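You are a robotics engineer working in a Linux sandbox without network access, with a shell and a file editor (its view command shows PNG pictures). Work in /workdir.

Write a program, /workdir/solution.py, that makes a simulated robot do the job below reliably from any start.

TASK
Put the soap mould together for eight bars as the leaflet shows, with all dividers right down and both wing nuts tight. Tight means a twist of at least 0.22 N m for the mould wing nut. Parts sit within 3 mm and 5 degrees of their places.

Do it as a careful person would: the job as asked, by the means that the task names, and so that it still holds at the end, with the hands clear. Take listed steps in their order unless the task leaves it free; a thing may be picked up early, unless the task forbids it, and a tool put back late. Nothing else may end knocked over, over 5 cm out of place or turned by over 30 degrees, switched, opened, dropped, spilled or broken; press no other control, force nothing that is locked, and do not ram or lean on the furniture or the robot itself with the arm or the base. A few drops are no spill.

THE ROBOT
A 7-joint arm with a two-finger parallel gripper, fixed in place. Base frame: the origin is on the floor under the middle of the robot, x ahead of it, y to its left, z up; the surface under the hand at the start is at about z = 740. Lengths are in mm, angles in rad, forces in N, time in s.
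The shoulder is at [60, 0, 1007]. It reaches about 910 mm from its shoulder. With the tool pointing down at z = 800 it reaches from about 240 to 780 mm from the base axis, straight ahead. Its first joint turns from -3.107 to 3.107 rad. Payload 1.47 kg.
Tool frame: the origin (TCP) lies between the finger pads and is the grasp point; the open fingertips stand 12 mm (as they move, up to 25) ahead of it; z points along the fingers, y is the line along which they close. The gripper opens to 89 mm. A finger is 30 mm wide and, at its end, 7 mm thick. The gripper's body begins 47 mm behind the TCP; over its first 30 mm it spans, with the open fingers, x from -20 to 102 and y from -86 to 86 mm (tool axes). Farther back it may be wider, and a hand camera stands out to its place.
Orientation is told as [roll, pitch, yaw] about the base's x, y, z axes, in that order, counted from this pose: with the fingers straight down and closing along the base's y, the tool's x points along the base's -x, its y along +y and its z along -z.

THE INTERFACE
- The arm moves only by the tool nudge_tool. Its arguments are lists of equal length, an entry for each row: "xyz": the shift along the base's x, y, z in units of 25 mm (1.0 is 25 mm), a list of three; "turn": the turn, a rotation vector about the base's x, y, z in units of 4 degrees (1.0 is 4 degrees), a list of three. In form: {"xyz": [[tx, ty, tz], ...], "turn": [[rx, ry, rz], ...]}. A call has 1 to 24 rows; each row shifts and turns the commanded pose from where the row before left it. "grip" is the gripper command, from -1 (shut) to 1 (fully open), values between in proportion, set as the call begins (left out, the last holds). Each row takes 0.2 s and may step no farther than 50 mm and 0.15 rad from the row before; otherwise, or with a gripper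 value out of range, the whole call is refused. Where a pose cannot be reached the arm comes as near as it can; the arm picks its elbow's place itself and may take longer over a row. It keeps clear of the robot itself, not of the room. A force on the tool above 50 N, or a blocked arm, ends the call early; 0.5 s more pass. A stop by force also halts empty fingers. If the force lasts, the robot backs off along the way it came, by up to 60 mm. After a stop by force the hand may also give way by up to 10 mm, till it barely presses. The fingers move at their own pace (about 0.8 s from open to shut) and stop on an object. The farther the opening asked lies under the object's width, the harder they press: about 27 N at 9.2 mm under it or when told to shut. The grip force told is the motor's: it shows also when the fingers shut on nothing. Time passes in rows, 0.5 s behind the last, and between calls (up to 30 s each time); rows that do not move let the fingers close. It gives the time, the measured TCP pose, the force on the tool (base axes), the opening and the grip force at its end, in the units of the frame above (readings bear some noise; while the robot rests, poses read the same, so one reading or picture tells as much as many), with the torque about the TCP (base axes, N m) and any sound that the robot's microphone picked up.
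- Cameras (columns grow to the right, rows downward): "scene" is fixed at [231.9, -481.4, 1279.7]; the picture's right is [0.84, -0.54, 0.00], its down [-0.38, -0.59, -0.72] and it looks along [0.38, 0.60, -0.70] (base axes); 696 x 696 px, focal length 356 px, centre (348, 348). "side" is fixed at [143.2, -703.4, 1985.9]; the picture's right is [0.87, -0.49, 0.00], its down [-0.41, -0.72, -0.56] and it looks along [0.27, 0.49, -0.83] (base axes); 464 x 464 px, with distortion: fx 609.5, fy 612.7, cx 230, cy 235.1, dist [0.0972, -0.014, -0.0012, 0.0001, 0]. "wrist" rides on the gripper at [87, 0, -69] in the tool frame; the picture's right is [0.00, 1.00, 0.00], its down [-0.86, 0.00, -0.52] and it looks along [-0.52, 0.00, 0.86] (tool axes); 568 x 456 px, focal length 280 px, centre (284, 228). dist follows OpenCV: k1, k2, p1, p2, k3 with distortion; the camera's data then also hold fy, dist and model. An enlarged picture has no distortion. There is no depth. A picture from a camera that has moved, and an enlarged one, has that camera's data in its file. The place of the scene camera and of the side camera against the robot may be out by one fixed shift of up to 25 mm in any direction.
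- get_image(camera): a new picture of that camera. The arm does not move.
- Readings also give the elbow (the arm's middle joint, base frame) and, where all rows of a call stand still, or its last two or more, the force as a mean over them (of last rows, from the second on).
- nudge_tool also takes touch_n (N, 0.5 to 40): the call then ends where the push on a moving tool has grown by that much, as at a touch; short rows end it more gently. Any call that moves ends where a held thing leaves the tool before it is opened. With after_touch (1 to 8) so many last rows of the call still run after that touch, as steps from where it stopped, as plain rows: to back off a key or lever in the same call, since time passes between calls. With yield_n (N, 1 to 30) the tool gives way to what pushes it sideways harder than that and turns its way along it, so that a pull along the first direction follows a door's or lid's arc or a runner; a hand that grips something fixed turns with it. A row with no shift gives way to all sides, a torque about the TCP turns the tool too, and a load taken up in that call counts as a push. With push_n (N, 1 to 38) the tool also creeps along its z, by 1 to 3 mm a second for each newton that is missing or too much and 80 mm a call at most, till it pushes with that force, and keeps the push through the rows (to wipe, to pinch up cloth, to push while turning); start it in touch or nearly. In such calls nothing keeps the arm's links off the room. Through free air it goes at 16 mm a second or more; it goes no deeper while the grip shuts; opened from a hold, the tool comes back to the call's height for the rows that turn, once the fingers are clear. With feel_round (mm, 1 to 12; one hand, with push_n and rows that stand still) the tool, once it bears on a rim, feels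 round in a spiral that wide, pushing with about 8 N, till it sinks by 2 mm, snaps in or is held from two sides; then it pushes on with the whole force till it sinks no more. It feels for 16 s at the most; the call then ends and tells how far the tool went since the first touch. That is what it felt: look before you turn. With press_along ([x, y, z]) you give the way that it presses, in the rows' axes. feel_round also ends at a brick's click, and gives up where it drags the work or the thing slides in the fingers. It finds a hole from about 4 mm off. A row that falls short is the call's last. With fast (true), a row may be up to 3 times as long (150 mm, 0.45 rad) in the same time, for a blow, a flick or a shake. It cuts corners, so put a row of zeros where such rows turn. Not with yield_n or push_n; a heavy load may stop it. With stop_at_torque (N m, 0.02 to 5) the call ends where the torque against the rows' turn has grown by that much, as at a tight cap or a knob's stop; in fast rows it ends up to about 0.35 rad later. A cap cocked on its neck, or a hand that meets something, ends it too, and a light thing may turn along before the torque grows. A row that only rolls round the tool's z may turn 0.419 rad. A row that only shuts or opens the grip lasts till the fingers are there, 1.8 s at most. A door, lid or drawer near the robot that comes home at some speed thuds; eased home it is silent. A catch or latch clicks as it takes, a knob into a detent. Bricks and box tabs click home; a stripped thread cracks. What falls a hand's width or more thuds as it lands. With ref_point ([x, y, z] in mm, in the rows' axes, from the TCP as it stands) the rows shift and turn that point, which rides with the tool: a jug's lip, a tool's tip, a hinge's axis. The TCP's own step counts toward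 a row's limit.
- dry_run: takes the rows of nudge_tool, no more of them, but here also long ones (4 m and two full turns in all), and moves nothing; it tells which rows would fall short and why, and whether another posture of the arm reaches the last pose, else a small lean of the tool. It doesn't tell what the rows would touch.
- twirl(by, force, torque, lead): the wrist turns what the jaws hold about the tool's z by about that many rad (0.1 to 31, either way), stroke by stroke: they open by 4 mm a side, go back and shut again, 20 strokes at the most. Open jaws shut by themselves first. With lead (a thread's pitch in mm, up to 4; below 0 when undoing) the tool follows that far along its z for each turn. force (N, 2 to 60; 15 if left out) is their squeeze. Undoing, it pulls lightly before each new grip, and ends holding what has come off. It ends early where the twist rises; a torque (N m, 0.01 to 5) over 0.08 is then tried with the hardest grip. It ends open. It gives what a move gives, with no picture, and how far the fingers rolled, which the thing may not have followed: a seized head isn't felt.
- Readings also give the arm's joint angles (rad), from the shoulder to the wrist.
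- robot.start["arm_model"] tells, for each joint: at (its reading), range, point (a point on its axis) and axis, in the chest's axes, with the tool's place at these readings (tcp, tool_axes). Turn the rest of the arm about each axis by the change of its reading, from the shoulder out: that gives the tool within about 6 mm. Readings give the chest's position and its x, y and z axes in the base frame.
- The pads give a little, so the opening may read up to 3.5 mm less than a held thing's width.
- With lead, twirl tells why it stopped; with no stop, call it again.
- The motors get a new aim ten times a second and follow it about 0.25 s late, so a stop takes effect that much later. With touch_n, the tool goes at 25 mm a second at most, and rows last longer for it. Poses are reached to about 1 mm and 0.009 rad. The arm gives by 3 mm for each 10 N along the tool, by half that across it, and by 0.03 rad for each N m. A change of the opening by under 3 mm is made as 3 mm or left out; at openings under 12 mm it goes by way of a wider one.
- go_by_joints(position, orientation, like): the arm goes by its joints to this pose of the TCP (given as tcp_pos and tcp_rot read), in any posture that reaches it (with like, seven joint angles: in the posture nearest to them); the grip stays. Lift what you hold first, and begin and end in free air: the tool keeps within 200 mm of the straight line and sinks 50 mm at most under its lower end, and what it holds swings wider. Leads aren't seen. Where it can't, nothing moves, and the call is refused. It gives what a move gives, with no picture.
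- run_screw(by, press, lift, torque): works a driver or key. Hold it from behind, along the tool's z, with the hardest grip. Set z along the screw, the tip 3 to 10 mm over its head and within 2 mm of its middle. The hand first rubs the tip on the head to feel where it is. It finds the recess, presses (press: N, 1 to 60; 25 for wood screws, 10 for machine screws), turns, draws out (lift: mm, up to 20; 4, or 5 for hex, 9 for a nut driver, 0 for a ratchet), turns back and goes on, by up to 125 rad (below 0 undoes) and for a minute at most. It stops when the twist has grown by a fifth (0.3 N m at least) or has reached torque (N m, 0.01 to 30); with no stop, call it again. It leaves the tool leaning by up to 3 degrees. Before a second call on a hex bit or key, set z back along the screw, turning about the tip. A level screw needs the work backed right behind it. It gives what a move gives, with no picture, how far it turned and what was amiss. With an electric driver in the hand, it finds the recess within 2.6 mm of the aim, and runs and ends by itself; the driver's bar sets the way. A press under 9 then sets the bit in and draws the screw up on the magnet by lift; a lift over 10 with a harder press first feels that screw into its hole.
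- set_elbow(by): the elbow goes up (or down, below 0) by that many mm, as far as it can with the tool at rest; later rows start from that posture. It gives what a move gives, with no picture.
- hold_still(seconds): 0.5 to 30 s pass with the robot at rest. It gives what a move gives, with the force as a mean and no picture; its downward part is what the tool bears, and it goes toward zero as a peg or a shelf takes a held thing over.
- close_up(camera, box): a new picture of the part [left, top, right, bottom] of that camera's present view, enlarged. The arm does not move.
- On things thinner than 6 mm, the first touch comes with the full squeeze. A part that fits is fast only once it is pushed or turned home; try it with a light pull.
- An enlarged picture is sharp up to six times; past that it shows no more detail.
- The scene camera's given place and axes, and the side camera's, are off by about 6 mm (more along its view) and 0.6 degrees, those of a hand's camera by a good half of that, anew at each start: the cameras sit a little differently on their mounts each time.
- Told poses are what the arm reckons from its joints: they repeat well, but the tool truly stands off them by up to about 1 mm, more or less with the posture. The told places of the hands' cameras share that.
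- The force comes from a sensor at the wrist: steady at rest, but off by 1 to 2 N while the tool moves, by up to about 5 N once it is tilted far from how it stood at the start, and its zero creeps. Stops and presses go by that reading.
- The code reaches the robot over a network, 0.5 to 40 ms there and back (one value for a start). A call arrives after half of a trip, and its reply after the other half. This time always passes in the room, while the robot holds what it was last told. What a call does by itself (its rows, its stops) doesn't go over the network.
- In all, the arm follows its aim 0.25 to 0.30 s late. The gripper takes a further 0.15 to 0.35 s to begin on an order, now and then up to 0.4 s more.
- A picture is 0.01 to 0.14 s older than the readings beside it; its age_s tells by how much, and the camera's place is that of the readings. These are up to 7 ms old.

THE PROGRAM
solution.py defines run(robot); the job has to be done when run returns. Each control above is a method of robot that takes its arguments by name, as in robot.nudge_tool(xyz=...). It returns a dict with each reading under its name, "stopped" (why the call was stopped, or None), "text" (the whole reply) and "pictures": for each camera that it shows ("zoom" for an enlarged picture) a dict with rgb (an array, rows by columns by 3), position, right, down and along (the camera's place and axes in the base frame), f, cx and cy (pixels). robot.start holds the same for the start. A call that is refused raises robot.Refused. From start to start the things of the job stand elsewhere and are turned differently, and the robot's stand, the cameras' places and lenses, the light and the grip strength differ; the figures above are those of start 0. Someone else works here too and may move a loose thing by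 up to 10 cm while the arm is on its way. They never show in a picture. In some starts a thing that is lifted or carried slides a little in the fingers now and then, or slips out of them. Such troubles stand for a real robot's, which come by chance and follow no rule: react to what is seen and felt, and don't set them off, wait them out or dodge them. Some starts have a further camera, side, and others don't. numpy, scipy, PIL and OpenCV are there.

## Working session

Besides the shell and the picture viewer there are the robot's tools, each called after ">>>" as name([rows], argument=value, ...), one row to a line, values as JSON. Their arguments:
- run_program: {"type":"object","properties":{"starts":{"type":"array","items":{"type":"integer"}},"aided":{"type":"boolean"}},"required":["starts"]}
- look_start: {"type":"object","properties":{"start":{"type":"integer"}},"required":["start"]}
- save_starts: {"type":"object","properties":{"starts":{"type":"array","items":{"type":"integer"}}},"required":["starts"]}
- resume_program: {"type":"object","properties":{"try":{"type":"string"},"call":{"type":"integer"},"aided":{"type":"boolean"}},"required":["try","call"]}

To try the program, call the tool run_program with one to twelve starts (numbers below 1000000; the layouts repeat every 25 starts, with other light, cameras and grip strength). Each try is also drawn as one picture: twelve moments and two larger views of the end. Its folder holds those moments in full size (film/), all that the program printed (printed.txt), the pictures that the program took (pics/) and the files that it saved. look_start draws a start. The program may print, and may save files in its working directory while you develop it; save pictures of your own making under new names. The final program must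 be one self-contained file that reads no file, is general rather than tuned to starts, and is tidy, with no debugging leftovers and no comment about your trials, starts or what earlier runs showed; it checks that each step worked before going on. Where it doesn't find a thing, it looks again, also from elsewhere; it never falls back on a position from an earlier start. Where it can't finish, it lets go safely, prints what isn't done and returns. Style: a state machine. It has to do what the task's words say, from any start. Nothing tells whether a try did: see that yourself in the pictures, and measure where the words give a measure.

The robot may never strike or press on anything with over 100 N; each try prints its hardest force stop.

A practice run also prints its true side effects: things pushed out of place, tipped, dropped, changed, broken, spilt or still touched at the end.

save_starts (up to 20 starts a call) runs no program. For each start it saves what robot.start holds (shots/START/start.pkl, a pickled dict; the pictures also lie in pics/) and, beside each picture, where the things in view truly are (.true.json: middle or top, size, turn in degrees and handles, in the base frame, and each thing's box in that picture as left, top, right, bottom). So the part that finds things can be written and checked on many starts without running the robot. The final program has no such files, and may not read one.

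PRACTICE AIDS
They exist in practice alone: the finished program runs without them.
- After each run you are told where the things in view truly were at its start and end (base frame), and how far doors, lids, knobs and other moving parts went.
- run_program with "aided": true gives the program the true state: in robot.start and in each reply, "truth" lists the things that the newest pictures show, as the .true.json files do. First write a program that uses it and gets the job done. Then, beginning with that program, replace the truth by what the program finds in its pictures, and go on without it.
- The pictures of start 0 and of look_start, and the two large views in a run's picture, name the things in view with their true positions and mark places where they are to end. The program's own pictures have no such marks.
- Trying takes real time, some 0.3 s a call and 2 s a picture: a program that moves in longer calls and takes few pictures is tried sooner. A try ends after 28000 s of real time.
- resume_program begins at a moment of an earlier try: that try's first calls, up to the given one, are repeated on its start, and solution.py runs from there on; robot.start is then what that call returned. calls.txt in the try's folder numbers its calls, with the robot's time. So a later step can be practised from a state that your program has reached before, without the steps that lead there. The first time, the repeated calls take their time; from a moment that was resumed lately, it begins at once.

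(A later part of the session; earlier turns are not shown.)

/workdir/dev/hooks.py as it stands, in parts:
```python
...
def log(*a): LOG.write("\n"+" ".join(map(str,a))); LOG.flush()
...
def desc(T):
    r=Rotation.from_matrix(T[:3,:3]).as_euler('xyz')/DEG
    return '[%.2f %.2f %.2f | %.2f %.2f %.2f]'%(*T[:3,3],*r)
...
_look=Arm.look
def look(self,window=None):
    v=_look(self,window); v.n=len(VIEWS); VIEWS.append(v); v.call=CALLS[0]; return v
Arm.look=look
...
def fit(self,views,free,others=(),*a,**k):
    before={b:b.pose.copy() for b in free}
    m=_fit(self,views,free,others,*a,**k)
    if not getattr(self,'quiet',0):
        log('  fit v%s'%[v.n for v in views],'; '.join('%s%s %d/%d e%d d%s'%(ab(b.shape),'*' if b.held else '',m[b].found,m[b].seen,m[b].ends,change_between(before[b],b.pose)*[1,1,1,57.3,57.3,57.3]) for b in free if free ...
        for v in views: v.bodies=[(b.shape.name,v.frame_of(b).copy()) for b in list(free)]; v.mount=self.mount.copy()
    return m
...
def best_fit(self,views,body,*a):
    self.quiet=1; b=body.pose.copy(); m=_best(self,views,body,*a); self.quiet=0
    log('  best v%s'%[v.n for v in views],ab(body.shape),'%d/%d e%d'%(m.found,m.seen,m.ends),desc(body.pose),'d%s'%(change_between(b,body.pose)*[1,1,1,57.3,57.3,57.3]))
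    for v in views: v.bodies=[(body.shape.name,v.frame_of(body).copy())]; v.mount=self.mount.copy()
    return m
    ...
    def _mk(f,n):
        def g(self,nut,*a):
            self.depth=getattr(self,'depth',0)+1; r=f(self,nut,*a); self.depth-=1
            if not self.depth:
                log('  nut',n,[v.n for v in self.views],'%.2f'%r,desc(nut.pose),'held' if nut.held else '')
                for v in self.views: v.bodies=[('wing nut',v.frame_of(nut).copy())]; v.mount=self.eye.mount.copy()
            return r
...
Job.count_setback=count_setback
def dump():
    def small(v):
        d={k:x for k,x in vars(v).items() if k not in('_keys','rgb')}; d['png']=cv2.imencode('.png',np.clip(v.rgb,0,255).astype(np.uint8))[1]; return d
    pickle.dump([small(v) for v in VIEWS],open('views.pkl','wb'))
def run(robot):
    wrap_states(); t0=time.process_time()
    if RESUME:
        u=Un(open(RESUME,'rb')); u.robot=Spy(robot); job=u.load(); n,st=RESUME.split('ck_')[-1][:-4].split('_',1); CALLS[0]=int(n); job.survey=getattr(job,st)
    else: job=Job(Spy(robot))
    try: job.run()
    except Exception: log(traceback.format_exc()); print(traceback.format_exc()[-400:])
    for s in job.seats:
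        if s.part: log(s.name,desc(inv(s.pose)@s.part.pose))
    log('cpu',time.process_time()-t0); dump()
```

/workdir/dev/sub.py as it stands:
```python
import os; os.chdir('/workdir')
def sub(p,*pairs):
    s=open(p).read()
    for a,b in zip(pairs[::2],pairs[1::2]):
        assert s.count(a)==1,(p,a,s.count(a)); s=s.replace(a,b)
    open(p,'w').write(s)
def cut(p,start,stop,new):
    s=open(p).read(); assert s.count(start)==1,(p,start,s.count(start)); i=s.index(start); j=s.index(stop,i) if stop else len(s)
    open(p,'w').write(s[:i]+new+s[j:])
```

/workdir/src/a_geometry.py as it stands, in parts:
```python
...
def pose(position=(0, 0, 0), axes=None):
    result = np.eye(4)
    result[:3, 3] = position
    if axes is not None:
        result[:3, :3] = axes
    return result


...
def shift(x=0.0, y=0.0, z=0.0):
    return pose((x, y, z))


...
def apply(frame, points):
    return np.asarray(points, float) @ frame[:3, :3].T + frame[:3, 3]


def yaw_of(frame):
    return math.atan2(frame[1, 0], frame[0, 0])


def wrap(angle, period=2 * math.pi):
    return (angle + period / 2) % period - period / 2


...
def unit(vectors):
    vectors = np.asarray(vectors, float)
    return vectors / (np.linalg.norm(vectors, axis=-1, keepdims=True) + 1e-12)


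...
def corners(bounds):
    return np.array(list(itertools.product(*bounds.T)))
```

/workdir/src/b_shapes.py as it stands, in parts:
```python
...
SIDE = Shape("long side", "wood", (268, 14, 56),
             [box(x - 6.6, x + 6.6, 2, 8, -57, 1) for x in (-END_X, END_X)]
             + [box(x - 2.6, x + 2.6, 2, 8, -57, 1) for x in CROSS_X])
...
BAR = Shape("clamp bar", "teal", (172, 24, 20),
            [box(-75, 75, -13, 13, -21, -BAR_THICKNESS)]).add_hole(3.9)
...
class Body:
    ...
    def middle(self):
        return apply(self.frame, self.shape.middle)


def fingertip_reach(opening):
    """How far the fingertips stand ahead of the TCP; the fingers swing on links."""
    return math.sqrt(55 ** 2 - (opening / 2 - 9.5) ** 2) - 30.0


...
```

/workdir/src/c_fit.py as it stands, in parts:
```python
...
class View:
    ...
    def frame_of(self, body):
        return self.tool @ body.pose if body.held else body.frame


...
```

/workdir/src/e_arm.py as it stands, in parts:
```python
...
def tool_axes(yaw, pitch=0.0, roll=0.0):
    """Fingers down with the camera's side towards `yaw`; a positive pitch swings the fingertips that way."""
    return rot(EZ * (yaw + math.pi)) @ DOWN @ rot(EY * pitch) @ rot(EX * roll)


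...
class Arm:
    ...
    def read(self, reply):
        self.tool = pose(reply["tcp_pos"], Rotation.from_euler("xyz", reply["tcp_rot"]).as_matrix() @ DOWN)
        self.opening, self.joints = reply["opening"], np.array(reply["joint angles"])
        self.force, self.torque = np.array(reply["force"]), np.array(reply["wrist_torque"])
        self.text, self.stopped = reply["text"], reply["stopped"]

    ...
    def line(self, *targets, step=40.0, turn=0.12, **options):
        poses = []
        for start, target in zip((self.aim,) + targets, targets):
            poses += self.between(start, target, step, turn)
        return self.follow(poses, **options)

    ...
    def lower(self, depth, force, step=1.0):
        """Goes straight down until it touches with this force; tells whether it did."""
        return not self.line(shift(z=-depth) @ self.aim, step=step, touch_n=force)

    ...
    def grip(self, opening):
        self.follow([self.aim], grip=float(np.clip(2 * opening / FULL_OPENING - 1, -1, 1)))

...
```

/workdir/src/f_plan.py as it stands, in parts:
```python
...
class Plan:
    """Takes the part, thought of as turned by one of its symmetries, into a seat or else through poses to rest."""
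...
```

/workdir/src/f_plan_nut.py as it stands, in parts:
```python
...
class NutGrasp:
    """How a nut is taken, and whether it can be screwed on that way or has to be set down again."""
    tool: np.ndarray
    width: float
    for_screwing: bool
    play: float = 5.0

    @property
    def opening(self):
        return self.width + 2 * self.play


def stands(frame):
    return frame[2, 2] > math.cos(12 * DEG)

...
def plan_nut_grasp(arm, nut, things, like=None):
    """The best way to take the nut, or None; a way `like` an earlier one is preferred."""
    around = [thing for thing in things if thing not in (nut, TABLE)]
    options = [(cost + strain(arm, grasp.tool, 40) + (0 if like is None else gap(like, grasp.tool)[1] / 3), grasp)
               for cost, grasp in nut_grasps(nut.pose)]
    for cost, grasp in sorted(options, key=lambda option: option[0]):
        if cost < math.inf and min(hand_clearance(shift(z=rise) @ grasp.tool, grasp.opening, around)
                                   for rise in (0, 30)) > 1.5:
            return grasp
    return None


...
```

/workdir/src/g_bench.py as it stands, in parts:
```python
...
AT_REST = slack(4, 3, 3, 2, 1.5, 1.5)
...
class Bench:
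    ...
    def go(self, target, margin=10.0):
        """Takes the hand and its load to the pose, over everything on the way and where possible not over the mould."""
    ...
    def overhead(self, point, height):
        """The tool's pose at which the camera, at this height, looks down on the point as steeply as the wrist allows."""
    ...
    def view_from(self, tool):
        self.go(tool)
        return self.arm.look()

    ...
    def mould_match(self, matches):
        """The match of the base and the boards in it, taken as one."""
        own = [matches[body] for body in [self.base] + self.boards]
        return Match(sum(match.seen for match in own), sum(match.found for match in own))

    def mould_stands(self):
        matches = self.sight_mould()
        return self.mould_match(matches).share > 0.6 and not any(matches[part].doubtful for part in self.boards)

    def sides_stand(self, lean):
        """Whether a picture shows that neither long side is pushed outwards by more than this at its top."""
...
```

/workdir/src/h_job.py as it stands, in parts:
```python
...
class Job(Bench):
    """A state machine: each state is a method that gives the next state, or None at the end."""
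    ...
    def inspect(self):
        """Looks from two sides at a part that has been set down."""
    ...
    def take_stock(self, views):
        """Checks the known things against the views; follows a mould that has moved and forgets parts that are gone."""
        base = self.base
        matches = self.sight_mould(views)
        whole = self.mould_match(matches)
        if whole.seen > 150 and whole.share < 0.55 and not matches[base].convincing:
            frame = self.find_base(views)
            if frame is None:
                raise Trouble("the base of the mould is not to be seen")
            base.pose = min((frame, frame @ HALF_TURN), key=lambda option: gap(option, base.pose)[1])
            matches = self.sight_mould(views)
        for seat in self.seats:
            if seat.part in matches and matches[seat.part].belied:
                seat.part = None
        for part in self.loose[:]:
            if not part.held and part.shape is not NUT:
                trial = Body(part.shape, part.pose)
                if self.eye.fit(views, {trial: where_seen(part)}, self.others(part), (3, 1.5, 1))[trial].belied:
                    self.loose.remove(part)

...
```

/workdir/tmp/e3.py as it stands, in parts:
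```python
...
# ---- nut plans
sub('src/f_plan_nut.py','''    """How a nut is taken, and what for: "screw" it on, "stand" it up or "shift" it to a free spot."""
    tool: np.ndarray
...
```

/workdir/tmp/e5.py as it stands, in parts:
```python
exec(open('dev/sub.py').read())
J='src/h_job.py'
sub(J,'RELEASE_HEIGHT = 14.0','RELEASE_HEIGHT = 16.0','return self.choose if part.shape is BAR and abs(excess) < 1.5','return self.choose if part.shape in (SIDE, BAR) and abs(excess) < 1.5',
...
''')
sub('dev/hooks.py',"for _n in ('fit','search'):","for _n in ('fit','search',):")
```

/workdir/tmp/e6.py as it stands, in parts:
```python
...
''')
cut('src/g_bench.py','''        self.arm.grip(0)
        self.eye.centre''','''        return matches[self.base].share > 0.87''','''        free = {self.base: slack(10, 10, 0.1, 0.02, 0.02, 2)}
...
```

>>> run_program(starts=[0,1,3,7,8,11,27,29,30,34])

```text
start 0: the program ran to its end; ended at 1623 s after 1015 calls; force stops 0; side effects: none; picture: runs/028_start0/film.png
truly, at the start (base frame, mm): soap mould base middle [529.0, 79.0, 786.0], turned -11.0 degrees; long mould side middle [409.0, 455.0, 772.0], turned -46.0 degrees; long mould side middle [627.0, 248.0, 768.0], turned 178.0 degrees; short mould end middle [535.0, -137.0, 771.0], turned -180.0 degrees; short mould end middle [535.0, -313.0, 771.0], turned 0.0 degrees; long divider middle [535.0, 382.0, 771.0], turned -90.0 degrees; cross divider middle [535.0, -181.0, 771.0], turned 0.0 degrees; cross divider middle [535.0, -225.0, 771.0], turned 0.0 degrees; cross divider middle [535.0, -269.0, 771.0], turned 0.0 degrees; teal clamp bar middle [742.0, 292.0, 750.0], turned -3.0 degrees; teal clamp bar middle [740.0, -289.0, 750.0], turned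 76.0 degrees; mould wing nut middle [533.0, -462.0, 748.0], turned 54.0 degrees; mould wing nut middle [550.0, -377.0, 748.0], turned -15.0 degrees
truly, at the end (base frame, mm): soap mould base middle [530.0, 79.0, 786.0], turned -11.0 degrees; long mould side middle [518.0, 13.0, 783.0], turned -11.0 degrees; long mould side middle [543.0, 144.0, 783.0], turned 169.0 degrees; short mould end middle [424.0, 99.0, 786.0], turned -101.0 degrees; short mould end middle [636.0, 59.0, 786.0], turned 79.0 degrees; long divider middle [530.0, 78.0, 786.0], turned 169.0 degrees; cross divider middle [581.0, 69.0, 786.0], turned -101.0 degrees; cross divider middle [530.0, 79.0, 786.0], turned 79.0 degrees; cross divider middle [480.0, 88.0, 786.0], turned 79.0 degrees; teal clamp bar middle [411.0, 102.0, 813.0], turned -101.0 degrees; teal clamp bar middle [650.0, 55.0, 813.0], turned -100.0 degrees; mould wing nut middle [650.0, 56.0, 832.0], turned -112.0 degrees; mould wing nut middle [548.0, -288.0, 753.0], turned 166.0 degrees
Setback: the part has left the fingers
Setback: the part has left the fingers
Setback: a wing nut cannot be taken as it seems to lie
Setback: a wing nut cannot be taken as it seems to lie
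Setback: a wing nut cannot be taken as it seems to lie
Setback: a wing nut cannot be taken as it seems to lie
Setback: a wing nut cannot be taken as it seems to lie
Setback: a wing nut cannot be taken as it seems to lie
Setback: a wing nut cannot be taken as it seems to lie
Setback: a wing nut cannot be taken as it seems to lie
Setback: a wing nut cannot be taken as it seems to lie
Setback: a wing nut cannot be taken as it seems to lie
Setback: a wing nut cannot be taken as it seems to lie
Setback: a wing nut cannot be taken as it seems to lie
Setback: a wing nut cannot be taken as it seems to lie
Setback: a wing nut cannot be taken as it seems to lie
Setback: a wing nut cannot be taken as it seems to lie
Setback: a wing nut cannot be taken as it seems to lie
Setback: a wing nut cannot be taken as it seems to lie
Setback: a wing nut cannot be taken as it seems to lie
Setback: a wing nut cannot be taken as it seems to lie
Not done: a wing nut

start 1: the program ran to its end; ended at 570 s after 386 calls; force stops 0; side effects: none; picture: runs/028_start1/film.png
truly, at the start (base frame, mm): soap mould base middle [590.0, -1.0, 786.0], turned 30.0 degrees; long mould side middle [729.0, 339.0, 768.0], turned -100.0 degrees; long mould side middle [381.0, 279.0, 772.0], turned -152.0 degrees; short mould end middle [535.0, -187.0, 771.0], turned -180.0 degrees; short mould end middle [535.0, -363.0, 771.0], turned 0.0 degrees; long divider middle [535.0, 332.0, 771.0], turned -90.0 degrees; cross divider middle [535.0, -231.0, 771.0], turned 0.0 degrees; cross divider middle [535.0, -275.0, 771.0], turned 0.0 degrees; cross divider middle [535.0, -319.0, 771.0], turned 0.0 degrees; teal clamp bar middle [636.0, 307.0, 750.0], turned -93.0 degrees;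 teal clamp bar middle [708.0, -234.0, 750.0], turned -165.0 degrees; mould wing nut middle [530.0, -491.0, 748.0], turned 10.0 degrees; mould wing nut middle [477.0, -424.0, 749.0], turned 20.0 degrees
truly, at the end (base frame, mm): soap mould base middle [590.0, -1.0, 786.0], turned 30.0 degrees; long mould side middle [624.0, -59.0, 783.0], turned 30.0 degrees; long mould side middle [522.0, 110.0, 747.0], turned -154.0 degrees; short mould end middle [535.0, -187.0, 771.0], turned -180.0 degrees; short mould end middle [535.0, -363.0, 771.0], turned 0.0 degrees; long divider middle [535.0, 332.0, 771.0], turned -90.0 degrees; cross divider middle [535.0, -231.0, 771.0], turned 0.0 degrees; cross divider middle [535.0, -275.0, 771.0], turned 0.0 degrees; cross divider middle [535.0, -319.0, 771.0], turned 0.0 degrees; teal clamp bar middle [636.0, 307.0, 750.0], turned -93.0 degrees; teal clamp bar middle [708.0, -234.0, 750.0], turned -165.0 degrees; mould wing nut middle [530.0, -491.0, 748.0], turned 10.0 degrees; mould wing nut middle [477.0, -424.0, 749.0], turned 20.0 degrees
Setback: the part has left the fingers
Setback: a long side cannot be taken as it seems to lie
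Setback: a long side cannot be taken as it seems to lie
Setback: a long side cannot be taken as it seems to lie
Setback: a long side cannot be taken as it seems to lie
Setback: a long side cannot be taken as it seems to lie
Setback: a long side cannot be taken as it seems to lie
Setback: a long side cannot be taken as it seems to lie
Setback: a long side cannot be taken as it seems to lie
Setback: a long side cannot be taken as it seems to lie
Setback: a long side cannot be taken as it seems to lie
Setback: a long side cannot be taken as it seems to lie
Setback: a long side cannot be taken as it seems to lie
Setback: a long side cannot be taken as it seems to lie
Setback: a long side cannot be taken as it seems to lie
Setback: a long side cannot be taken as it seems to lie
Setback: a long side cannot be taken as it seems to lie
Setback: a long side cannot be taken as it seems to lie
Setback: a long side cannot be taken as it seems to lie
Setback: a long side cannot be taken as it seems to lie
Setback: a long side cannot be taken as it seems to lie
Setback: a long side cannot be taken as it seems to lie
Setback: a long side cannot be taken as it seems to lie
Not done: a long side, a short end, a short end, the long divider, a cross divider, a cross divider, a cross divider, a clamp bar, a clamp bar, a wing nut, a wing nut

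start 3: the program ran to its end; ended at 1213 s after 722 calls; force stops 0; side effects: none; picture: runs/028_start3/film.png
truly, at the start (base frame, mm): soap mould base middle [518.0, 84.0, 786.0], turned 178.0 degrees; long mould side middle [437.0, 350.0, 768.0], turned -97.0 degrees; long mould side middle [635.0, 432.0, 774.0], turned 90.0 degrees; short mould end middle [585.0, -87.0, 771.0], turned -180.0 degrees; short mould end middle [585.0, -263.0, 771.0], turned 0.0 degrees; long divider middle [585.0, 432.0, 771.0], turned -90.0 degrees; cross divider middle [585.0, -131.0, 771.0], turned 0.0 degrees; cross divider middle [585.0, -175.0, 771.0], turned 0.0 degrees; cross divider middle [585.0, -219.0, 771.0], turned 0.0 degrees; teal clamp bar middle [783.0, 211.0, 750.0], turned -17.0 degrees; teal clamp bar middle [758.0, -153.0, 750.0], turned 70.0 degrees; mould wing nut middle [597.0, -394.0, 748.0], turned -18.0 degrees; mould wing nut middle [597.0, -295.0, 747.0], turned -167.0 degrees
truly, at the end (base frame, mm): soap mould base middle [518.0, 84.0, 786.0], turned 179.0 degrees; long mould side middle [520.0, 151.0, 783.0], turned 179.0 degrees; long mould side middle [517.0, 17.0, 783.0], turned -1.0 degrees; short mould end middle [410.0, 87.0, 786.0], turned -91.0 degrees; short mould end middle [627.0, 82.0, 786.0], turned 89.0 degrees; long divider middle [519.0, 84.0, 786.0], turned 179.0 degrees; cross divider middle [466.0, 86.0, 786.0], turned 89.0 degrees; cross divider middle [518.0, 84.0, 786.0], turned -91.0 degrees; cross divider middle [571.0, 83.0, 786.0], turned 89.0 degrees; teal clamp bar middle [396.0, 87.0, 813.0], turned 89.0 degrees; teal clamp bar middle [640.0, 81.0, 813.0], turned 89.0 degrees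; mould wing nut middle [640.0, 81.0, 832.0], turned -106.0 degrees; mould wing nut middle [396.0, 87.0, 832.0], turned -98.0 degrees
The mould is together.

start 7: the program ran to its end; ended at 1181 s after 701 calls; force stops 0; side effects: none; picture: runs/028_start7/film.png
truly, at the start (base frame, mm): soap mould base middle [395.0, 27.0, 786.0], turned -24.0 degrees; long mould side middle [409.0, 212.0, 768.0], turned -1.0 degrees; long mould side middle [409.0, 416.0, 768.0], turned -119.0 degrees; short mould end middle [535.0, -137.0, 771.0], turned -180.0 degrees; short mould end middle [535.0, -313.0, 771.0], turned 0.0 degrees; long divider middle [535.0, 382.0, 771.0], turned -90.0 degrees; cross divider middle [535.0, -181.0, 771.0], turned 0.0 degrees; cross divider middle [535.0, -225.0, 771.0], turned 0.0 degrees; cross divider middle [535.0, -269.0, 771.0], turned 0.0 degrees; teal clamp bar middle [759.0, 388.0, 750.0], turned 16.0 degrees; teal clamp bar middle [722.0, -317.0, 750.0], turned -124.0 degrees; mould wing nut middle [487.0, -409.0, 748.0], turned -21.0 degrees; mould wing nut middle [589.0, -387.0, 748.0], turned 143.0 degrees
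truly, at the end (base frame, mm): soap mould base middle [394.0, 27.0, 786.0], turned -24.0 degrees; long mould side middle [367.0, -34.0, 783.0], turned -24.0 degrees; long mould side middle [421.0, 88.0, 783.0], turned 156.0 degrees; short mould end middle [295.0, 71.0, 786.0], turned -114.0 degrees; short mould end middle [493.0, -16.0, 786.0], turned 66.0 degrees; long divider middle [395.0, 27.0, 786.0], turned 156.0 degrees; cross divider middle [347.0, 49.0, 786.0], turned 66.0 degrees; cross divider middle [442.0, 7.0, 786.0], turned -114.0 degrees; cross divider middle [395.0, 27.0, 786.0], turned 66.0 degrees; teal clamp bar middle [506.0, -22.0, 813.0], turned 67.0 degrees; teal clamp bar middle [283.0, 75.0, 813.0], turned -114.0 degrees; mould wing nut middle [505.0, -22.0, 832.0], turned -125.0 degrees; mould wing nut middle [282.0, 76.0, 832.0], turned -78.0 degrees
The mould is together.

start 8: the program did not end by itself; ended at 704 s after 426 calls; force stops 0; side effects: none; picture: runs/028_start8/film.png
truly, at the start (base frame, mm): soap mould base middle [484.0, 200.0, 786.0], turned -167.0 degrees; long mould side middle [402.0, 368.0, 768.0], turned -175.0 degrees; long mould side middle [585.0, 532.0, 774.0], turned 90.0 degrees; short mould end middle [535.0, 13.0, 771.0], turned -180.0 degrees; short mould end middle [535.0, -163.0, 771.0], turned 0.0 degrees; long divider middle [535.0, 532.0, 771.0], turned -90.0 degrees; cross divider middle [535.0, -31.0, 771.0], turned 0.0 degrees; cross divider middle [535.0, -75.0, 771.0], turned 0.0 degrees; cross divider middle [535.0, -119.0, 771.0], turned 0.0 degrees; teal clamp bar middle [740.0, 408.0, 750.0], turned 56.0 degrees; teal clamp bar middle [664.0, -96.0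, 750.0], turned 73.0 degrees; mould wing nut middle [319.0, -240.0, 748.0], turned -46.0 degrees; mould wing nut middle [731.0, -261.0, 748.0], turned -88.0 degrees
truly, at the end (base frame, mm): soap mould base middle [484.0, 200.0, 786.0], turned -167.0 degrees; long mould side middle [469.0, 266.0, 783.0], turned -167.0 degrees; long mould side middle [500.0, 135.0, 783.0], turned 13.0 degrees; short mould end middle [379.0, 176.0, 786.0], turned -77.0 degrees; short mould end middle [590.0, 225.0, 786.0], turned 103.0 degrees; long divider middle [485.0, 200.0, 786.0], turned 13.0 degrees; cross divider middle [434.0, 189.0, 786.0], turned 103.0 degrees; cross divider middle [535.0, 212.0, 786.0], turned -77.0 degrees; cross divider middle [485.0, 200.0, 786.0], turned 103.0 degrees; teal clamp bar middle [770.0, 489.0, 750.0], turned 57.0 degrees; teal clamp bar middle [365.0, 171.0, 813.0], turned 103.0 degrees; mould wing nut middle [319.0, -240.0, 748.0], turned -46.0 degrees; mould wing nut middle [731.0, -261.0, 748.0], turned -88.0 degrees; soap mould leaflet middle [946.0, 256.0, 873.0], turned -92.0 degrees
Setback: the fingers met something beside the clamp bar

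start 11: the program ran to its end; ended at 1482 s after 806 calls; force stops 0; side effects: none; picture: runs/028_start11/film.png
truly, at the start (base frame, mm): soap mould base middle [655.0, -10.0, 786.0], turned 8.0 degrees; long mould side middle [406.0, 245.0, 768.0], turned -101.0 degrees; long mould side middle [585.0, 332.0, 774.0], turned 90.0 degrees; short mould end middle [535.0, -187.0, 771.0], turned -180.0 degrees; short mould end middle [535.0, -363.0, 771.0], turned 0.0 degrees; long divider middle [535.0, 332.0, 771.0], turned -90.0 degrees; cross divider middle [535.0, -231.0, 771.0], turned 0.0 degrees; cross divider middle [535.0, -275.0, 771.0], turned 0.0 degrees; cross divider middle [535.0, -319.0, 771.0], turned 0.0 degrees; teal clamp bar middle [712.0, 243.0, 750.0], turned -21.0 degrees; teal clamp bar middle [718.0, -301.0, 750.0], turned -137.0 degrees; mould wing nut middle [464.0, -431.0, 748.0], turned -34.0 degrees; mould wing nut middle [541.0, -472.0, 749.0], turned -21.0 degrees
truly, at the end (base frame, mm): soap mould base middle [622.0, -14.0, 786.0], turned 7.0 degrees; long mould side middle [614.0, 52.0, 783.0], turned 7.0 degrees; long mould side middle [631.0, -80.0, 783.0], turned 7.0 degrees; short mould end middle [729.0, 0.0, 786.0], turned 98.0 degrees; short mould end middle [515.0, -28.0, 786.0], turned -83.0 degrees; long divider middle [622.0, -14.0, 786.0], turned -173.0 degrees; cross divider middle [570.0, -21.0, 786.0], turned 97.0 degrees; cross divider middle [622.0, -14.0, 786.0], turned -83.0 degrees; cross divider middle [673.0, -7.0, 786.0], turned 97.0 degrees; teal clamp bar middle [743.0, 1.0, 813.0], turned -82.0 degrees; teal clamp bar middle [501.0, -29.0, 813.0], turned 97.0 degrees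; mould wing nut middle [743.0, 2.0, 832.0], turned -127.0 degrees; mould wing nut middle [501.0, -30.0, 832.0], turned 36.0 degrees; soap mould leaflet middle [933.0, 16.0, 873.0], turned -91.0 degrees
Setback: the part has left the fingers
The mould does not look as the leaflet shows it.

start 27: the program ran to its end; ended at 1225 s after 711 calls; force stops 0; side effects: none; picture: runs/028_start27/film.png
truly, at the start (base frame, mm): soap mould base middle [586.0, 31.0, 786.0], turned -87.0 degrees; long mould side middle [485.0, 332.0, 774.0], turned -90.0 degrees; long mould side middle [354.0, 214.0, 768.0], turned -118.0 degrees; short mould end middle [535.0, -187.0, 771.0], turned -180.0 degrees; short mould end middle [535.0, -363.0, 771.0], turned 0.0 degrees; long divider middle [535.0, 332.0, 771.0], turned -90.0 degrees; cross divider middle [535.0, -231.0, 771.0], turned 0.0 degrees; cross divider middle [535.0, -275.0, 771.0], turned 0.0 degrees; cross divider middle [535.0, -319.0, 771.0], turned 0.0 degrees; teal clamp bar middle [780.0, 247.0, 750.0], turned 19.0 degrees; teal clamp bar middle [672.0, -227.0, 750.0], turned -84.0 degrees; mould wing nut middle [395.0, -508.0, 748.0], turned -56.0 degrees; mould wing nut middle [600.0, -423.0, 748.0], turned -49.0 degrees; soap mould leaflet middle [848.0, -89.0, 873.0], turned -78.0 degrees
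truly, at the end (base frame, mm): soap mould base middle [586.0, 31.0, 786.0], turned -87.0 degrees; long mould side middle [654.0, 33.0, 783.0], turned 93.0 degrees; long mould side middle [519.0, 27.0, 783.0], turned -87.0 degrees; short mould end middle [582.0, 138.0, 786.0], turned -177.0 degrees; short mould end middle [592.0, -78.0, 786.0], turned 3.0 degrees; long divider middle [587.0, 30.0, 786.0], turned -87.0 degrees; cross divider middle [587.0, 30.0, 786.0], turned 3.0 degrees; cross divider middle [585.0, 82.0, 786.0], turned 3.0 degrees; cross divider middle [590.0, -22.0, 786.0], turned 3.0 degrees; teal clamp bar middle [592.0, -91.0, 813.0], turned 3.0 degrees; teal clamp bar middle [581.0, 152.0, 813.0], turned 3.0 degrees; mould wing nut middle [580.0, 152.0, 832.0], turned -85.0 degrees; mould wing nut middle [592.0, -91.0, 832.0], turned -135.0 degrees; soap mould leaflet middle [848.0, -89.0, 873.0], turned -78.0 degrees
The mould is together.

start 29: the program ran to its end; ended at 1266 s after 741 calls; force stops 0; side effects: none; picture: runs/028_start29/film.png
truly, at the start (base frame, mm): soap mould base middle [566.0, 24.0, 786.0], turned -175.0 degrees; long mould side middle [298.0, 240.0, 768.0], turned 73.0 degrees; long mould side middle [585.0, 282.0, 774.0], turned 90.0 degrees; short mould end middle [535.0, -237.0, 771.0], turned -180.0 degrees; short mould end middle [535.0, -413.0, 771.0], turned 0.0 degrees; long divider middle [535.0, 282.0, 771.0], turned -90.0 degrees; cross divider middle [535.0, -281.0, 771.0], turned 0.0 degrees; cross divider middle [535.0, -325.0, 771.0], turned 0.0 degrees; cross divider middle [535.0, -369.0, 771.0], turned 0.0 degrees; teal clamp bar middle [723.0, 340.0, 750.0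], turned -34.0 degrees; teal clamp bar middle [735.0, -334.0, 750.0], turned 106.0 degrees; mould wing nut middle [439.0, -454.0, 748.0], turned -69.0 degrees; mould wing nut middle [514.0, -486.0, 748.0], turned -3.0 degrees
truly, at the end (base frame, mm): soap mould base middle [565.0, 25.0, 786.0], turned -175.0 degrees; long mould side middle [571.0, -41.0, 783.0], turned 5.0 degrees; long mould side middle [560.0, 92.0, 783.0], turned -175.0 degrees; short mould end middle [673.0, 34.0, 786.0], turned 95.0 degrees; short mould end middle [458.0, 16.0, 786.0], turned -85.0 degrees; long divider middle [566.0, 25.0, 786.0], turned -175.0 degrees; cross divider middle [617.0, 29.0, 786.0], turned -85.0 degrees; cross divider middle [514.0, 21.0, 786.0], turned 95.0 degrees; cross divider middle [566.0, 26.0, 786.0], turned 95.0 degrees; teal clamp bar middle [444.0, 15.0, 813.0], turned -85.0 degrees; teal clamp bar middle [687.0, 36.0, 813.0], turned -85.0 degrees; mould wing nut middle [687.0, 35.0, 832.0], turned -118.0 degrees; mould wing nut middle [444.0, 15.0, 832.0], turned -115.0 degrees; soap mould leaflet middle [882.0, -14.0, 873.0], turned -91.0 degrees
The mould does not look as the leaflet shows it.

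start 30: the program ran to its end; ended at 1439 s after 822 calls; force stops 0; side effects: none; picture: runs/028_start30/film.png
truly, at the start (base frame, mm): soap mould base middle [602.0, 12.0, 786.0], turned -5.0 degrees; long mould side middle [435.0, 448.0, 768.0], turned -120.0 degrees; long mould side middle [379.0, 68.0, 768.0], turned -105.0 degrees; short mould end middle [535.0, -187.0, 771.0], turned -180.0 degrees; short mould end middle [535.0, -363.0, 771.0], turned 0.0 degrees; long divider middle [535.0, 332.0, 771.0], turned -90.0 degrees; cross divider middle [535.0, -231.0, 771.0], turned 0.0 degrees; cross divider middle [535.0, -275.0, 771.0], turned 0.0 degrees; cross divider middle [535.0, -319.0, 771.0], turned 0.0 degrees; teal clamp bar middle [767.0, 225.0, 750.0], turned 74.0 degrees; teal clamp bar middle [845.0, -190.0, 750.0], turned 20.0 degrees; mould wing nut middle [344.0, -333.0, 748.0], turned 177.0 degrees; mould wing nut middle [397.0, -301.0, 748.0], turned 9.0 degrees
truly, at the end (base frame, mm): soap mould base middle [603.0, 11.0, 786.0], turned -5.0 degrees; long mould side middle [609.0, 78.0, 783.0], turned 174.0 degrees; long mould side middle [597.0, -55.0, 783.0], turned -5.0 degrees; short mould end middle [495.0, 23.0, 786.0], turned -95.0 degrees; short mould end middle [711.0, 1.0, 786.0], turned 85.0 degrees; long divider middle [603.0, 12.0, 786.0], turned 174.0 degrees; cross divider middle [551.0, 16.0, 786.0], turned 85.0 degrees; cross divider middle [603.0, 11.0, 786.0], turned 85.0 degrees; cross divider middle [655.0, 6.0, 786.0], turned -95.0 degrees; teal clamp bar middle [482.0, 23.0, 813.0], turned 85.0 degrees; teal clamp bar middle [725.0, 0.0, 813.0], turned 85.0 degrees; mould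 wing nut middle [724.0, 0.0, 832.0], turned -137.0 degrees; mould wing nut middle [481.0, 23.0, 832.0], turned -124.0 degrees; soap mould leaflet middle [939.0, 108.0, 873.0], turned -84.0 degrees
Setback: the part has left the fingers
Setback: the mould does not look as it did
The mould is together.

start 34: the simulator could not run this start; take another
```

```bash
cd /workdir; ls runs/028_start8 | grep -v ck_ ; tail -5 runs/028_start8/printed.txt; W=170 ./lg runs/028_start8 | tail -22; tail -3 runs/028_start8/calls.txt
```

```text
calls.txt
film
film.png
log.txt
pics
printed.txt
solution.py
Setback: the fingers met something beside the clamp bar
 #405 n1 p 732.6 397.2 781.1 F 0.6 0.2 -0.7 M 0.02 0.06 0.02 o37.5 e -0.4 0.2 -0.1
 #406 n1 grip=0.02 p 732.6 397.2 781.1 F 0.7 0.3 -0.5 M -0.01 0.08 0.01 o45.5 e -0.4 0.2 -0.1
 #407 n6 p 719.9 377.6 831.3 F 0.6 0.2 -0.9 M 0.01 0.06 0.01 o45.5 e -0.7 -0.7 -0.1
== search #407
 #408 n1 grip=1.0 p 720.1 377.7 831.7 F 0.8 0.3 -0.9 M 0.01 0.07 0.02 o88.8 e -0.5 -0.6 0.3
 #409 n16 p 657.8 271.6 980.2 F 0.3 0.4 -0.9 M -0.01 -0.02 -0.02 o88.8 e 0.5 -0.3 0.4
 #410 s by=100 p 657.2 271.6 980.4 F 0.5 0.4 -0.8 M -0.02 0.01 -0.02 o88.8 
 #411 n1 p 657.4 271.5 979.4 F 0.8 0.3 -0.6 M -0.01 0.05 -0.01 o88.8 e 0.1 -0.4 -0.4
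 #413 n5 p 787.8 325.8 980.8 F 0.6 0.4 -1.0 M -0.01 0.01 -0.02 o88.8 e -0.1 -0.3 1.0
 #414 s by=100 p 787.7 325.8 980.8 F 0.6 0.2 -0.8 M 0.01 0.01 -0.01 o88.8 
 #415 n1 p 788.5 326.3 978.4 F 0.7 0.4 -0.9 M -0.01 0.01 0.00 o88.8 e 0.6 0.2 -1.4
 #416 n1 p 786.9 327.0 979.7 F 0.4 0.5 -1.0 M 0.00 -0.01 -0.01 o88.8 e -1.0 0.9 -0.1
 #418 n17 p 727.6 468.2 980.4 F 0.5 0.5 -0.8 M -0.02 0.01 -0.02 o88.8 e -0.4 0.1 0.6
 #419 s by=100 p 728.5 467.1 980.7 F 0.4 0.5 -1.0 M 0.01 0.00 0.01 o88.8 
 #420 n1 p 727.6 469.5 977.7 F 0.5 0.2 -0.7 M 0.02 0.01 0.00 o88.8 e -0.4 1.4 -2.1
 #421 n1 p 727.2 468.7 979.2 F 0.6 0.3 -0.9 M 0.00 0.02 -0.01 o88.8 e -0.8 0.6 -0.6
 #423 n5 p 597.6 413.5 979.5 F 0.6 0.3 -0.6 M 0.00 0.03 -0.01 o88.8 e -0.8 0.7 -0.3
 #424 n1 p 597.6 413.5 979.5 F 0.8 0.3 -1.1 M 0.02 0.03 0.00 o88.8 e -0.8 0.7 -0.3
 #425 n1 p 598.4 412.5 979.6 F 0.6 0.2 -1.2 M 0.04 0.00 0.01 o88.8 e 0.0 -0.3 -0.2
 fit v[59, 60, 61, 62] B 265/340 e127 d[0.69 -0.35 -0.39 0.04 0.05 -0.07]
 fit v[59, 60, 61, 62] B 266/340 e128 d[-0.43 -0.21 0 0 0.01 0.]; LS 159/206 e24 d[0.1 0.15 0 0.03 0 -0.01]; LS 60/89 e7 d[-0.08 -0.02 0 0 0 -0.01]; SE 104/106 e9 d[0.53 
 fit v[59, 60, 61, 62] CB 27/576 e0 d[-1.48 -3.39 -0.01 0 0.01 0.9]
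424 703.2 s nudge_tool
425 704.0 s nudge_tool
426 704.0 s get_image
```

```bash
cd /workdir && free -m; cat /sys/fs/cgroup/memory.max /sys/fs/cgroup/memory.events /sys/fs/cgroup/memory.peak 2>/dev/null; ulimit -a | grep -i "mem\|cpu"; df -h /workdir | tail -1; du -sh runs; ls -la --time-style=full-iso runs/028_start*/log.txt | awk '{print $7,$9}'; ls runs | tail -3; nproc
```

```text
               total        used        free      shared  buff/cache   available
Mem:            3984         294        3773          13          82        3690
Swap:              0           0           0
max locked memory           (kbytes, -l) 8192
max memory size             (kbytes, -m) unlimited
cpu time                   (seconds, -t) unlimited
virtual memory              (kbytes, -v) unlimited
/dev/vda        252G  8.6G   73G  11% /
7.2G	runs
15:47:04.052254479 runs/028_start0/log.txt
14:53:35.280137201 runs/028_start1/log.txt
15:46:11.896252572 runs/028_start11/log.txt
15:45:01.416249996 runs/028_start27/log.txt
15:46:10.088252506 runs/028_start29/log.txt
15:45:22.272250759 runs/028_start3/log.txt
15:49:23.152259563 runs/028_start30/log.txt
15:13:33.580180998 runs/028_start34/log.txt
15:44:20.712248509 runs/028_start7/log.txt
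14:59:04.996149252 runs/028_start8/log.txt
028_start34
028_start7
028_start8
2
```

```bash
cd /workdir && dmesg 2>/dev/null | grep -i "oom\|killed" | tail -5; W=170 ./lg runs/028_start34 | tail -4; W=170 ./lg runs/028_start34 | grep '!!'; for s in 0 1 3 7 11 27 29 30; do grep ^cpu runs/028_start$s/log.txt; done | xargs
```

```text
 #595 n1 grip=-1.0 p 411.8 -409.2 766.0 F 0.7 0.6 0.4 M -0.06 0.08 0.01 o15.6 e -0.0 0.7 -0.1
 #596 n5 touch=15 p 411.5 -409.2 796.2 F 0.1 0.7 0.1 M -0.09 0.00 0.01 o15.6 e -0.3 0.7 0.1
 nut fit [77] 0.90 [-0.63 0.38 26.22 | -176.78 -0.28 178.89] held
== carry_nut #597
cpu 270.07746764399997 cpu 184.20809817399999 cpu 300.224695724 cpu 270.561348699 cpu 250.348833697 cpu 309.72680554199997 cpu 269.66604232599997 cpu 258.54343929199996
```

```bash
cd /workdir && for s in 0 1; do echo "== start $s"; W=170 ./lg runs/028_start$s | grep -B7 -A3 'has left' | cut -c1-130 | grep -v "^--" | head -24;  W=170 ./lg runs/028_start$s | grep -B3 'cannot be taken' | cut -c1-150 | tail -4; done; for s in 11 29; do W=330 ./lg runs/028_start$s | grep -B2 'does not look as the' | sed 's/ d\[[^]]*\]//g'; done;  W=630 ./lg runs/028_start30 | grep -B6 -A1 'does not look as it' | sed 's/ d\[[^]]*\]//g' | cut -c1-170
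```

```text
== start 0
== take #117
 #118 n2 p 512.1 -136.3 828.1 F 0.0 0.2 0.0 M -0.05 0.01 -0.01 o27.6 e -0.5 0.3 -0.8
 #119 n10 touch=5 p 512.6 -136.8 792.3 F 0.0 0.4 -0.2 M -0.06 0.03 -0.02 o27.6 e -0.0 -0.2 -0.6
 #120 n1 grip=-1.0 p 512.5 -136.7 792.0 F 0.1 0.4 0.1 M -0.05 0.03 -0.01 o12.0 e -0.1 -0.1 -0.9
 #121 n5 touch=15 p 512.8 -136.0 817.4 F 0.2 0.5 -0.2 M -0.08 0.02 -0.03 o12.0 e 0.2 0.6 -0.5
== carry #121
 #122 n24 p 506.6 -134.5 921.8 F 0.3 0.2 0.5 M -0.03 0.07 -0.01 o0.0 stopped in row 4: the held thing left the tool; the commanded
!! Setback: the part has left the fingers
== recover #122
 #123 h secon=0.5 p 506.9 -134.7 921.7 F 0.1 0.6 -0.4 M -0.08 0.03 -0.02 o0.0 
 #124 n1 p 506.9 -134.7 921.6 F 0.3 0.7 -0.4 M -0.09 0.06 -0.01 o0.0 e 0.3 -0.2 -0.1
 #478 n1 p 546.7 -387.9 767.1 F -0.5 0.2 -0.4 M -0.01 -0.05 -0.02 o43.6 e 0.0 -0.2 -0.2
 #479 n9 touch=3 p 546.8 -387.9 764.5 F -0.5 0.1 2.0 M 0.06 0.04 -0.03 o44.0 e 0.1 -0.2 1.7
 #480 n1 grip=-1.0 p 546.6 -388.3 765.4 F -1.6 0.8 3.9 M 0.09 -0.03 -0.01 o34.0 e -0.1 -0.6 2.6
 #481 n5 touch=15 p 546.9 -387.9 792.6 F -0.3 -0.2 -0.5 M 0.05 -0.03 -0.03 o34.0 e 0.2 -0.2 -0.2
 nut fit [69] 0.96 [-22.24 -0.02 19.21 | -91.83 1.02 -89.76] held
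== put_nut_down #482
 #483 n24 p 494.0 -351.7 847.6 F -0.2 -0.2 -0.3 M 0.06 -0.01 -0.01 o14.0 stopped in row 6: the held thing left the tool; the comma
!! Setback: the part has left the fingers
== recover #483
 #484 h secon=0.5 p 494.3 -351.8 847.4 F 0.0 -0.2 -0.6 M 0.04 0.02 -0.02 o0.0 
 #485 n1 p 494.2 -351.8 847.4 F 0.1 -0.1 -0.7 M 0.03 0.02 -0.02 o0.0 e 0.2 -0.1 0.0
 #1010 n5 p 536.4 -278.2 854.2 F -0.1 -0.4 -0.5 M 0.05 -0.02 0.02 o50.0 e 0.6 0.4 0.4
 #1011 n1 p 535.7 -279.1 854.3 F -0.1 -0.2 -0.4 M 0.03 0.01 0.02 o50.0 e -0.1 -0.5 0.5
 nut search [173] 0.91 [548.92 -278.92 753.95 | 91.25 -20.70 -14.05] 
!! Setback: a wing nut cannot be taken as it seems to lie
== start 1
== take #41
 #42 n2 p 379.5 279.0 832.3 F -0.1 0.0 0.0 M 0.00 -0.01 0.00 o28.1 e 0.1 0.2 -0.4
 #43 n10 touch=5 p 380.6 279.4 796.8 F -0.1 0.4 0.2 M -0.06 -0.01 0.00 o28.1 e 0.3 0.5 0.1
 #44 n1 grip=-1.0 p 380.4 279.1 796.4 F 0.1 -0.2 0.1 M -0.02 0.00 0.03 o14.0 e 0.1 0.2 -0.3
 #45 n5 touch=15 p 380.3 279.2 821.4 F -0.1 0.1 -1.7 M -0.02 0.00 -0.01 o14.0 e -0.0 0.3 -0.3
== carry #45
 #46 n11 p 545.5 85.3 895.0 F -0.1 0.3 0.0 M -0.04 -0.01 0.00 o0.0 stopped in row 11: the held thing left the tool; the commanded 
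!! Setback: the part has left the fingers
== recover #46
 #47 h secon=0.5 p 545.5 85.2 894.9 F -0.1 -0.1 -0.1 M 0.00 0.00 0.00 o0.0 
 #48 n1 p 545.4 85.2 894.9 F -0.2 0.0 -0.1 M -0.01 -0.01 0.00 o0.0 e -0.1 -0.1 0.0
 best v[98, 99, 100, 101] LS 124/814 e27 [506.79 86.90 855.42 | -24.57 -37.85 8.69] d[-1.22 -0.81 -0.25 -1.37 3.51 179.91]
 best v[98, 99, 100, 101] LS 295/505 e69 [622.80 -57.15 813.24 | -33.02 0.99 29.51] d[1.09 0.45 -9.58 1.28 -3.44 -0.11]
== choose #383
!! Setback: a long side cannot be taken as it seems to lie
 fit v[93] B 106/107 e0
 fit v[93] B 106/107 e0; LS 73/94 e3; LS 82/101 e3; SE 16/51 e2; SE 31/40 e0; LD 126/144 e6; CD 83/88 e6; CD 80/88 e3 d[-0.21 -0.
!! The mould does not look as the leaflet shows it.
 fit v[81] B 74/112 e0
 fit v[81] B 73/112 e0; LS 93/108 e3; LS 82/99 e4; SE 33/39 e3; SE 19/46 e5; LD 129/144 e9; CD 61/66 e0; CD 79/88 e3;
!! The mould does not look as the leaflet shows it.
 #709 n12 p 723.2 0.7 880.5 F -0.9 -0.1 -0.4 M 0.04 -0.12 -0.03 o15.5 e -0.0 -0.1 0.0
 #710 s by=100 p 723.2 0.8 880.2 F -0.9 -0.2 -0.4 M 0.04 -0.10 -0.01 o15.5 
 #711 n1 p 722.8 1.4 868.1 F -0.6 -0.1 -0.3 M 0.04 -0.06 -0.01 o15.5 e -0.4 0.6 0.1
 fit v[87] B 28/29 e0
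 fit v[87] B 29/29 e1; LS 77/92 e6; LS 34/65 e3; SE 0/0 e0; SE 37/47 e7; LD 74/79 e10; CD 0/0 e0; CD 82/82 e3; CD 85/88 e5; CB 0/0 e0; CB 64/72 e7
== find_mould #712
!! Setback: the mould does not look as it did
 #713 n24 p 457.3 -48.1 1020.0 F -0.5 0.4 -0.7 M -0.02 -0.08 -0.02 o15.5 
```

```bash
cd /workdir && rm -rf runs/00* runs/01[0-7]* && python3 - <<'E'
exec(open('/workdir/dev/sub.py').read())
sub('dev/hooks.py','''    v=_look(self,window); v.n=len(VIEWS); VIEWS.append(v); v.call=CALLS[0]; return v''','''    v=_look(self,window); v.n=len(VIEWS); v.call=CALLS[0]
    d={k:x for k,x in vars(v).items() if k not in('_keys','rgb')}; d['png']=cv2.imencode('.png',np.clip(v.rgb,0,255).astype(np.uint8))[1]
    VIEWS.append(d); return v
def mark(v,bodies,mount):
    if getattr(v,'n',1e9)<len(VIEWS): VIEWS[v.n].update(bodies=bodies,mount=mount.copy())''',
'''v.bodies=[(b.shape.name,v.frame_of(b).copy()) for b in list(free)]; v.mount=self.mount.copy()''','''mark(v,[(b.shape.name,v.frame_of(b).copy()) for b in list(free)],self.mount)''',
'''v.bodies=[(body.shape.name,v.frame_of(body).copy())]; v.mount=self.mount.copy()''','''mark(v,[(body.shape.name,v.frame_of(body).copy())],self.mount)''',
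'''v.bodies=[('wing nut',v.frame_of(nut).copy())]; v.mount=self.eye.mount.copy()''','''mark(v,[('wing nut',v.frame_of(nut).copy())],self.eye.mount)''',
'''log('cpu',time.process_time()-t0); dump()''','''import resource; log('cpu',time.process_time()-t0,'MB',resource.getrusage(0).ru_maxrss//1024); dump()''')
cut('dev/hooks.py','def dump():','def run(robot):','''def dump(): pickle.dump(VIEWS,open('views.pkl','wb'))
''')
sub('src/f_plan_nut.py','for rise in (0, 30)) > 1.5','for rise in (2.5, 30)) > 1.5')
sub('src/g_bench.py','''        return self.mould_match(matches).share > 0.6 and not any(matches[part].doubtful for part in self.boards)
''','''        return self.mould_match(matches).share > 0.6 and not any(
            matches[part].doubtful if part.shape is SIDE else matches[part].belied for part in self.unsecured)
''','''    @property
    def things(self):''','''    @property
    def unsecured(self):
        """The boards that could come out of the mould: a clamp bar keeps in all that is under it."""
        return [part for part in self.boards if part.shape is BAR] or self.boards

    @property
    def things(self):''')
sub('src/h_job.py','if seat.part in matches and matches[seat.part].belied:','if seat.part in self.unsecured and matches[seat.part].belied:')
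E
ls runs/028_start1/ck* | head -4; for s in 11 30; do W=170 ./lg runs/028_start$s | grep "== approach\|has left" | grep -B1 -A3 "has left" | cut -c1-100; done
cat > dev/x15.py <<'E'
import glob
RESUME=sorted(glob.glob('/workdir/runs/028_start1/ck_*_choose.pkl'),key=lambda f:int(f.split('_')[-2]))[1]
def choose(self):
    arm=self.arm
    part=min([p for p in self.loose if p.shape is SIDE],key=lambda p:p.middle[2]); log(desc(part.pose))
    def where():
        self.plan=Plan(part,None,None); self.inspect(); log('AT',part.middle,desc(part.pose))
    for push,opening in ((4,0),(10,0),(20,0)):
        arm.grip(opening)
        way=unit((part.middle-self.base.middle)*(1,1,0))*25
        top=apply(part.pose,corners(part.shape.bounds))[:,2].max()
        T=pose(np.r_[part.middle[:2],top+fingertip_reach(opening)],tool_axes(wrap(yaw_of(part.pose),math.pi)))
        self.go(shift(z=15)@T); arm.lower(20,3,step=1.5)
        arm.line(shift(z=-push*.3)@arm.aim,step=1)
        for i in range(2): arm.line(shift(*way/2)@arm.aim,step=2)
        arm.line(shift(z=40)@arm.aim,step=5); part.pose=shift(*way/2)@part.pose
        self.eye.best_fit([self.view_from(self.overhead(part.middle,950))],part,[shift(*way*k)@part.pose for k in (-.5,-.25,0,.25,.5)],AT_REST,self.things,(4,2,1))
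        log('AT',push,part.middle)
Job.choose=choose
E
./mk dev/x15.py
```

```text
runs/028_start1/ck_111_choose.pkl
runs/028_start1/ck_111_search.pkl
runs/028_start1/ck_124_choose.pkl
runs/028_start1/ck_124_search.pkl
== approach #62 LS c0.0 seat
!! Setback: the part has left the fingers
== approach #89 LS c0.0 seat
== approach #127 LS c10.3 [355.79 -239.59 874.00 | -87.00 -90.00 0.00]
== approach #155 LS c4.7 [351.37 155.03 796.00 | 0.00 0.00 163.00]
== approach #353 CD c0.0 seat
!! Setback: the part has left the fingers
== approach #380 CD c4.7 [452.61 230.08 799.25 | 90.00 53.82 0.07]
== approach #409 CD c6.7 seat
== approach #454 CB c3.3 seat
```

```bash
cd /workdir && ls runs/028_start1/ | grep _choose | sort -t_ -k2 -n | head -3
```

```text
ck_36_choose.pkl
ck_65_choose.pkl
ck_98_choose.pkl
```

>>> resume_program(try="028_start1", call=65)

```text
start 1: the program ran to its end; ended at 152 s after 40 calls; force stops 0; side effects: none; picture: runs/029_start1/film.png
truly, at the start (base frame, mm): soap mould base middle [590.0, -1.0, 786.0], turned 30.0 degrees; long mould side middle [729.0, 339.0, 768.0], turned -100.0 degrees; long mould side middle [381.0, 279.0, 772.0], turned -152.0 degrees; short mould end middle [535.0, -187.0, 771.0], turned -180.0 degrees; short mould end middle [535.0, -363.0, 771.0], turned 0.0 degrees; long divider middle [535.0, 332.0, 771.0], turned -90.0 degrees; cross divider middle [535.0, -231.0, 771.0], turned 0.0 degrees; cross divider middle [535.0, -275.0, 771.0], turned 0.0 degrees; cross divider middle [535.0, -319.0, 771.0], turned 0.0 degrees; teal clamp bar middle [636.0, 307.0, 750.0], turned -93.0 degrees; teal clamp bar middle [708.0, -234.0, 750.0], turned -165.0 degrees; mould wing nut middle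 [530.0, -491.0, 748.0], turned 10.0 degrees; mould wing nut middle [477.0, -424.0, 749.0], turned 20.0 degrees
truly, at the end (base frame, mm): soap mould base middle [590.0, -1.0, 786.0], turned 30.0 degrees; long mould side middle [729.0, 339.0, 768.0], turned -100.0 degrees; long mould side middle [496.0, 160.0, 747.0], turned -155.0 degrees; short mould end middle [535.0, -187.0, 771.0], turned -180.0 degrees; short mould end middle [535.0, -363.0, 771.0], turned 0.0 degrees; long divider middle [535.0, 332.0, 771.0], turned -90.0 degrees; cross divider middle [535.0, -231.0, 771.0], turned 0.0 degrees; cross divider middle [535.0, -275.0, 771.0], turned 0.0 degrees; cross divider middle [535.0, -319.0, 771.0], turned 0.0 degrees; teal clamp bar middle [636.0, 307.0, 750.0], turned -93.0 degrees; teal clamp bar middle [708.0, -234.0, 750.0], turned -165.0 degrees; mould wing nut middle [530.0, -491.0, 748.0], turned 10.0 degrees; mould wing nut middle [477.0, -424.0, 749.0], turned 20.0 degrees
```

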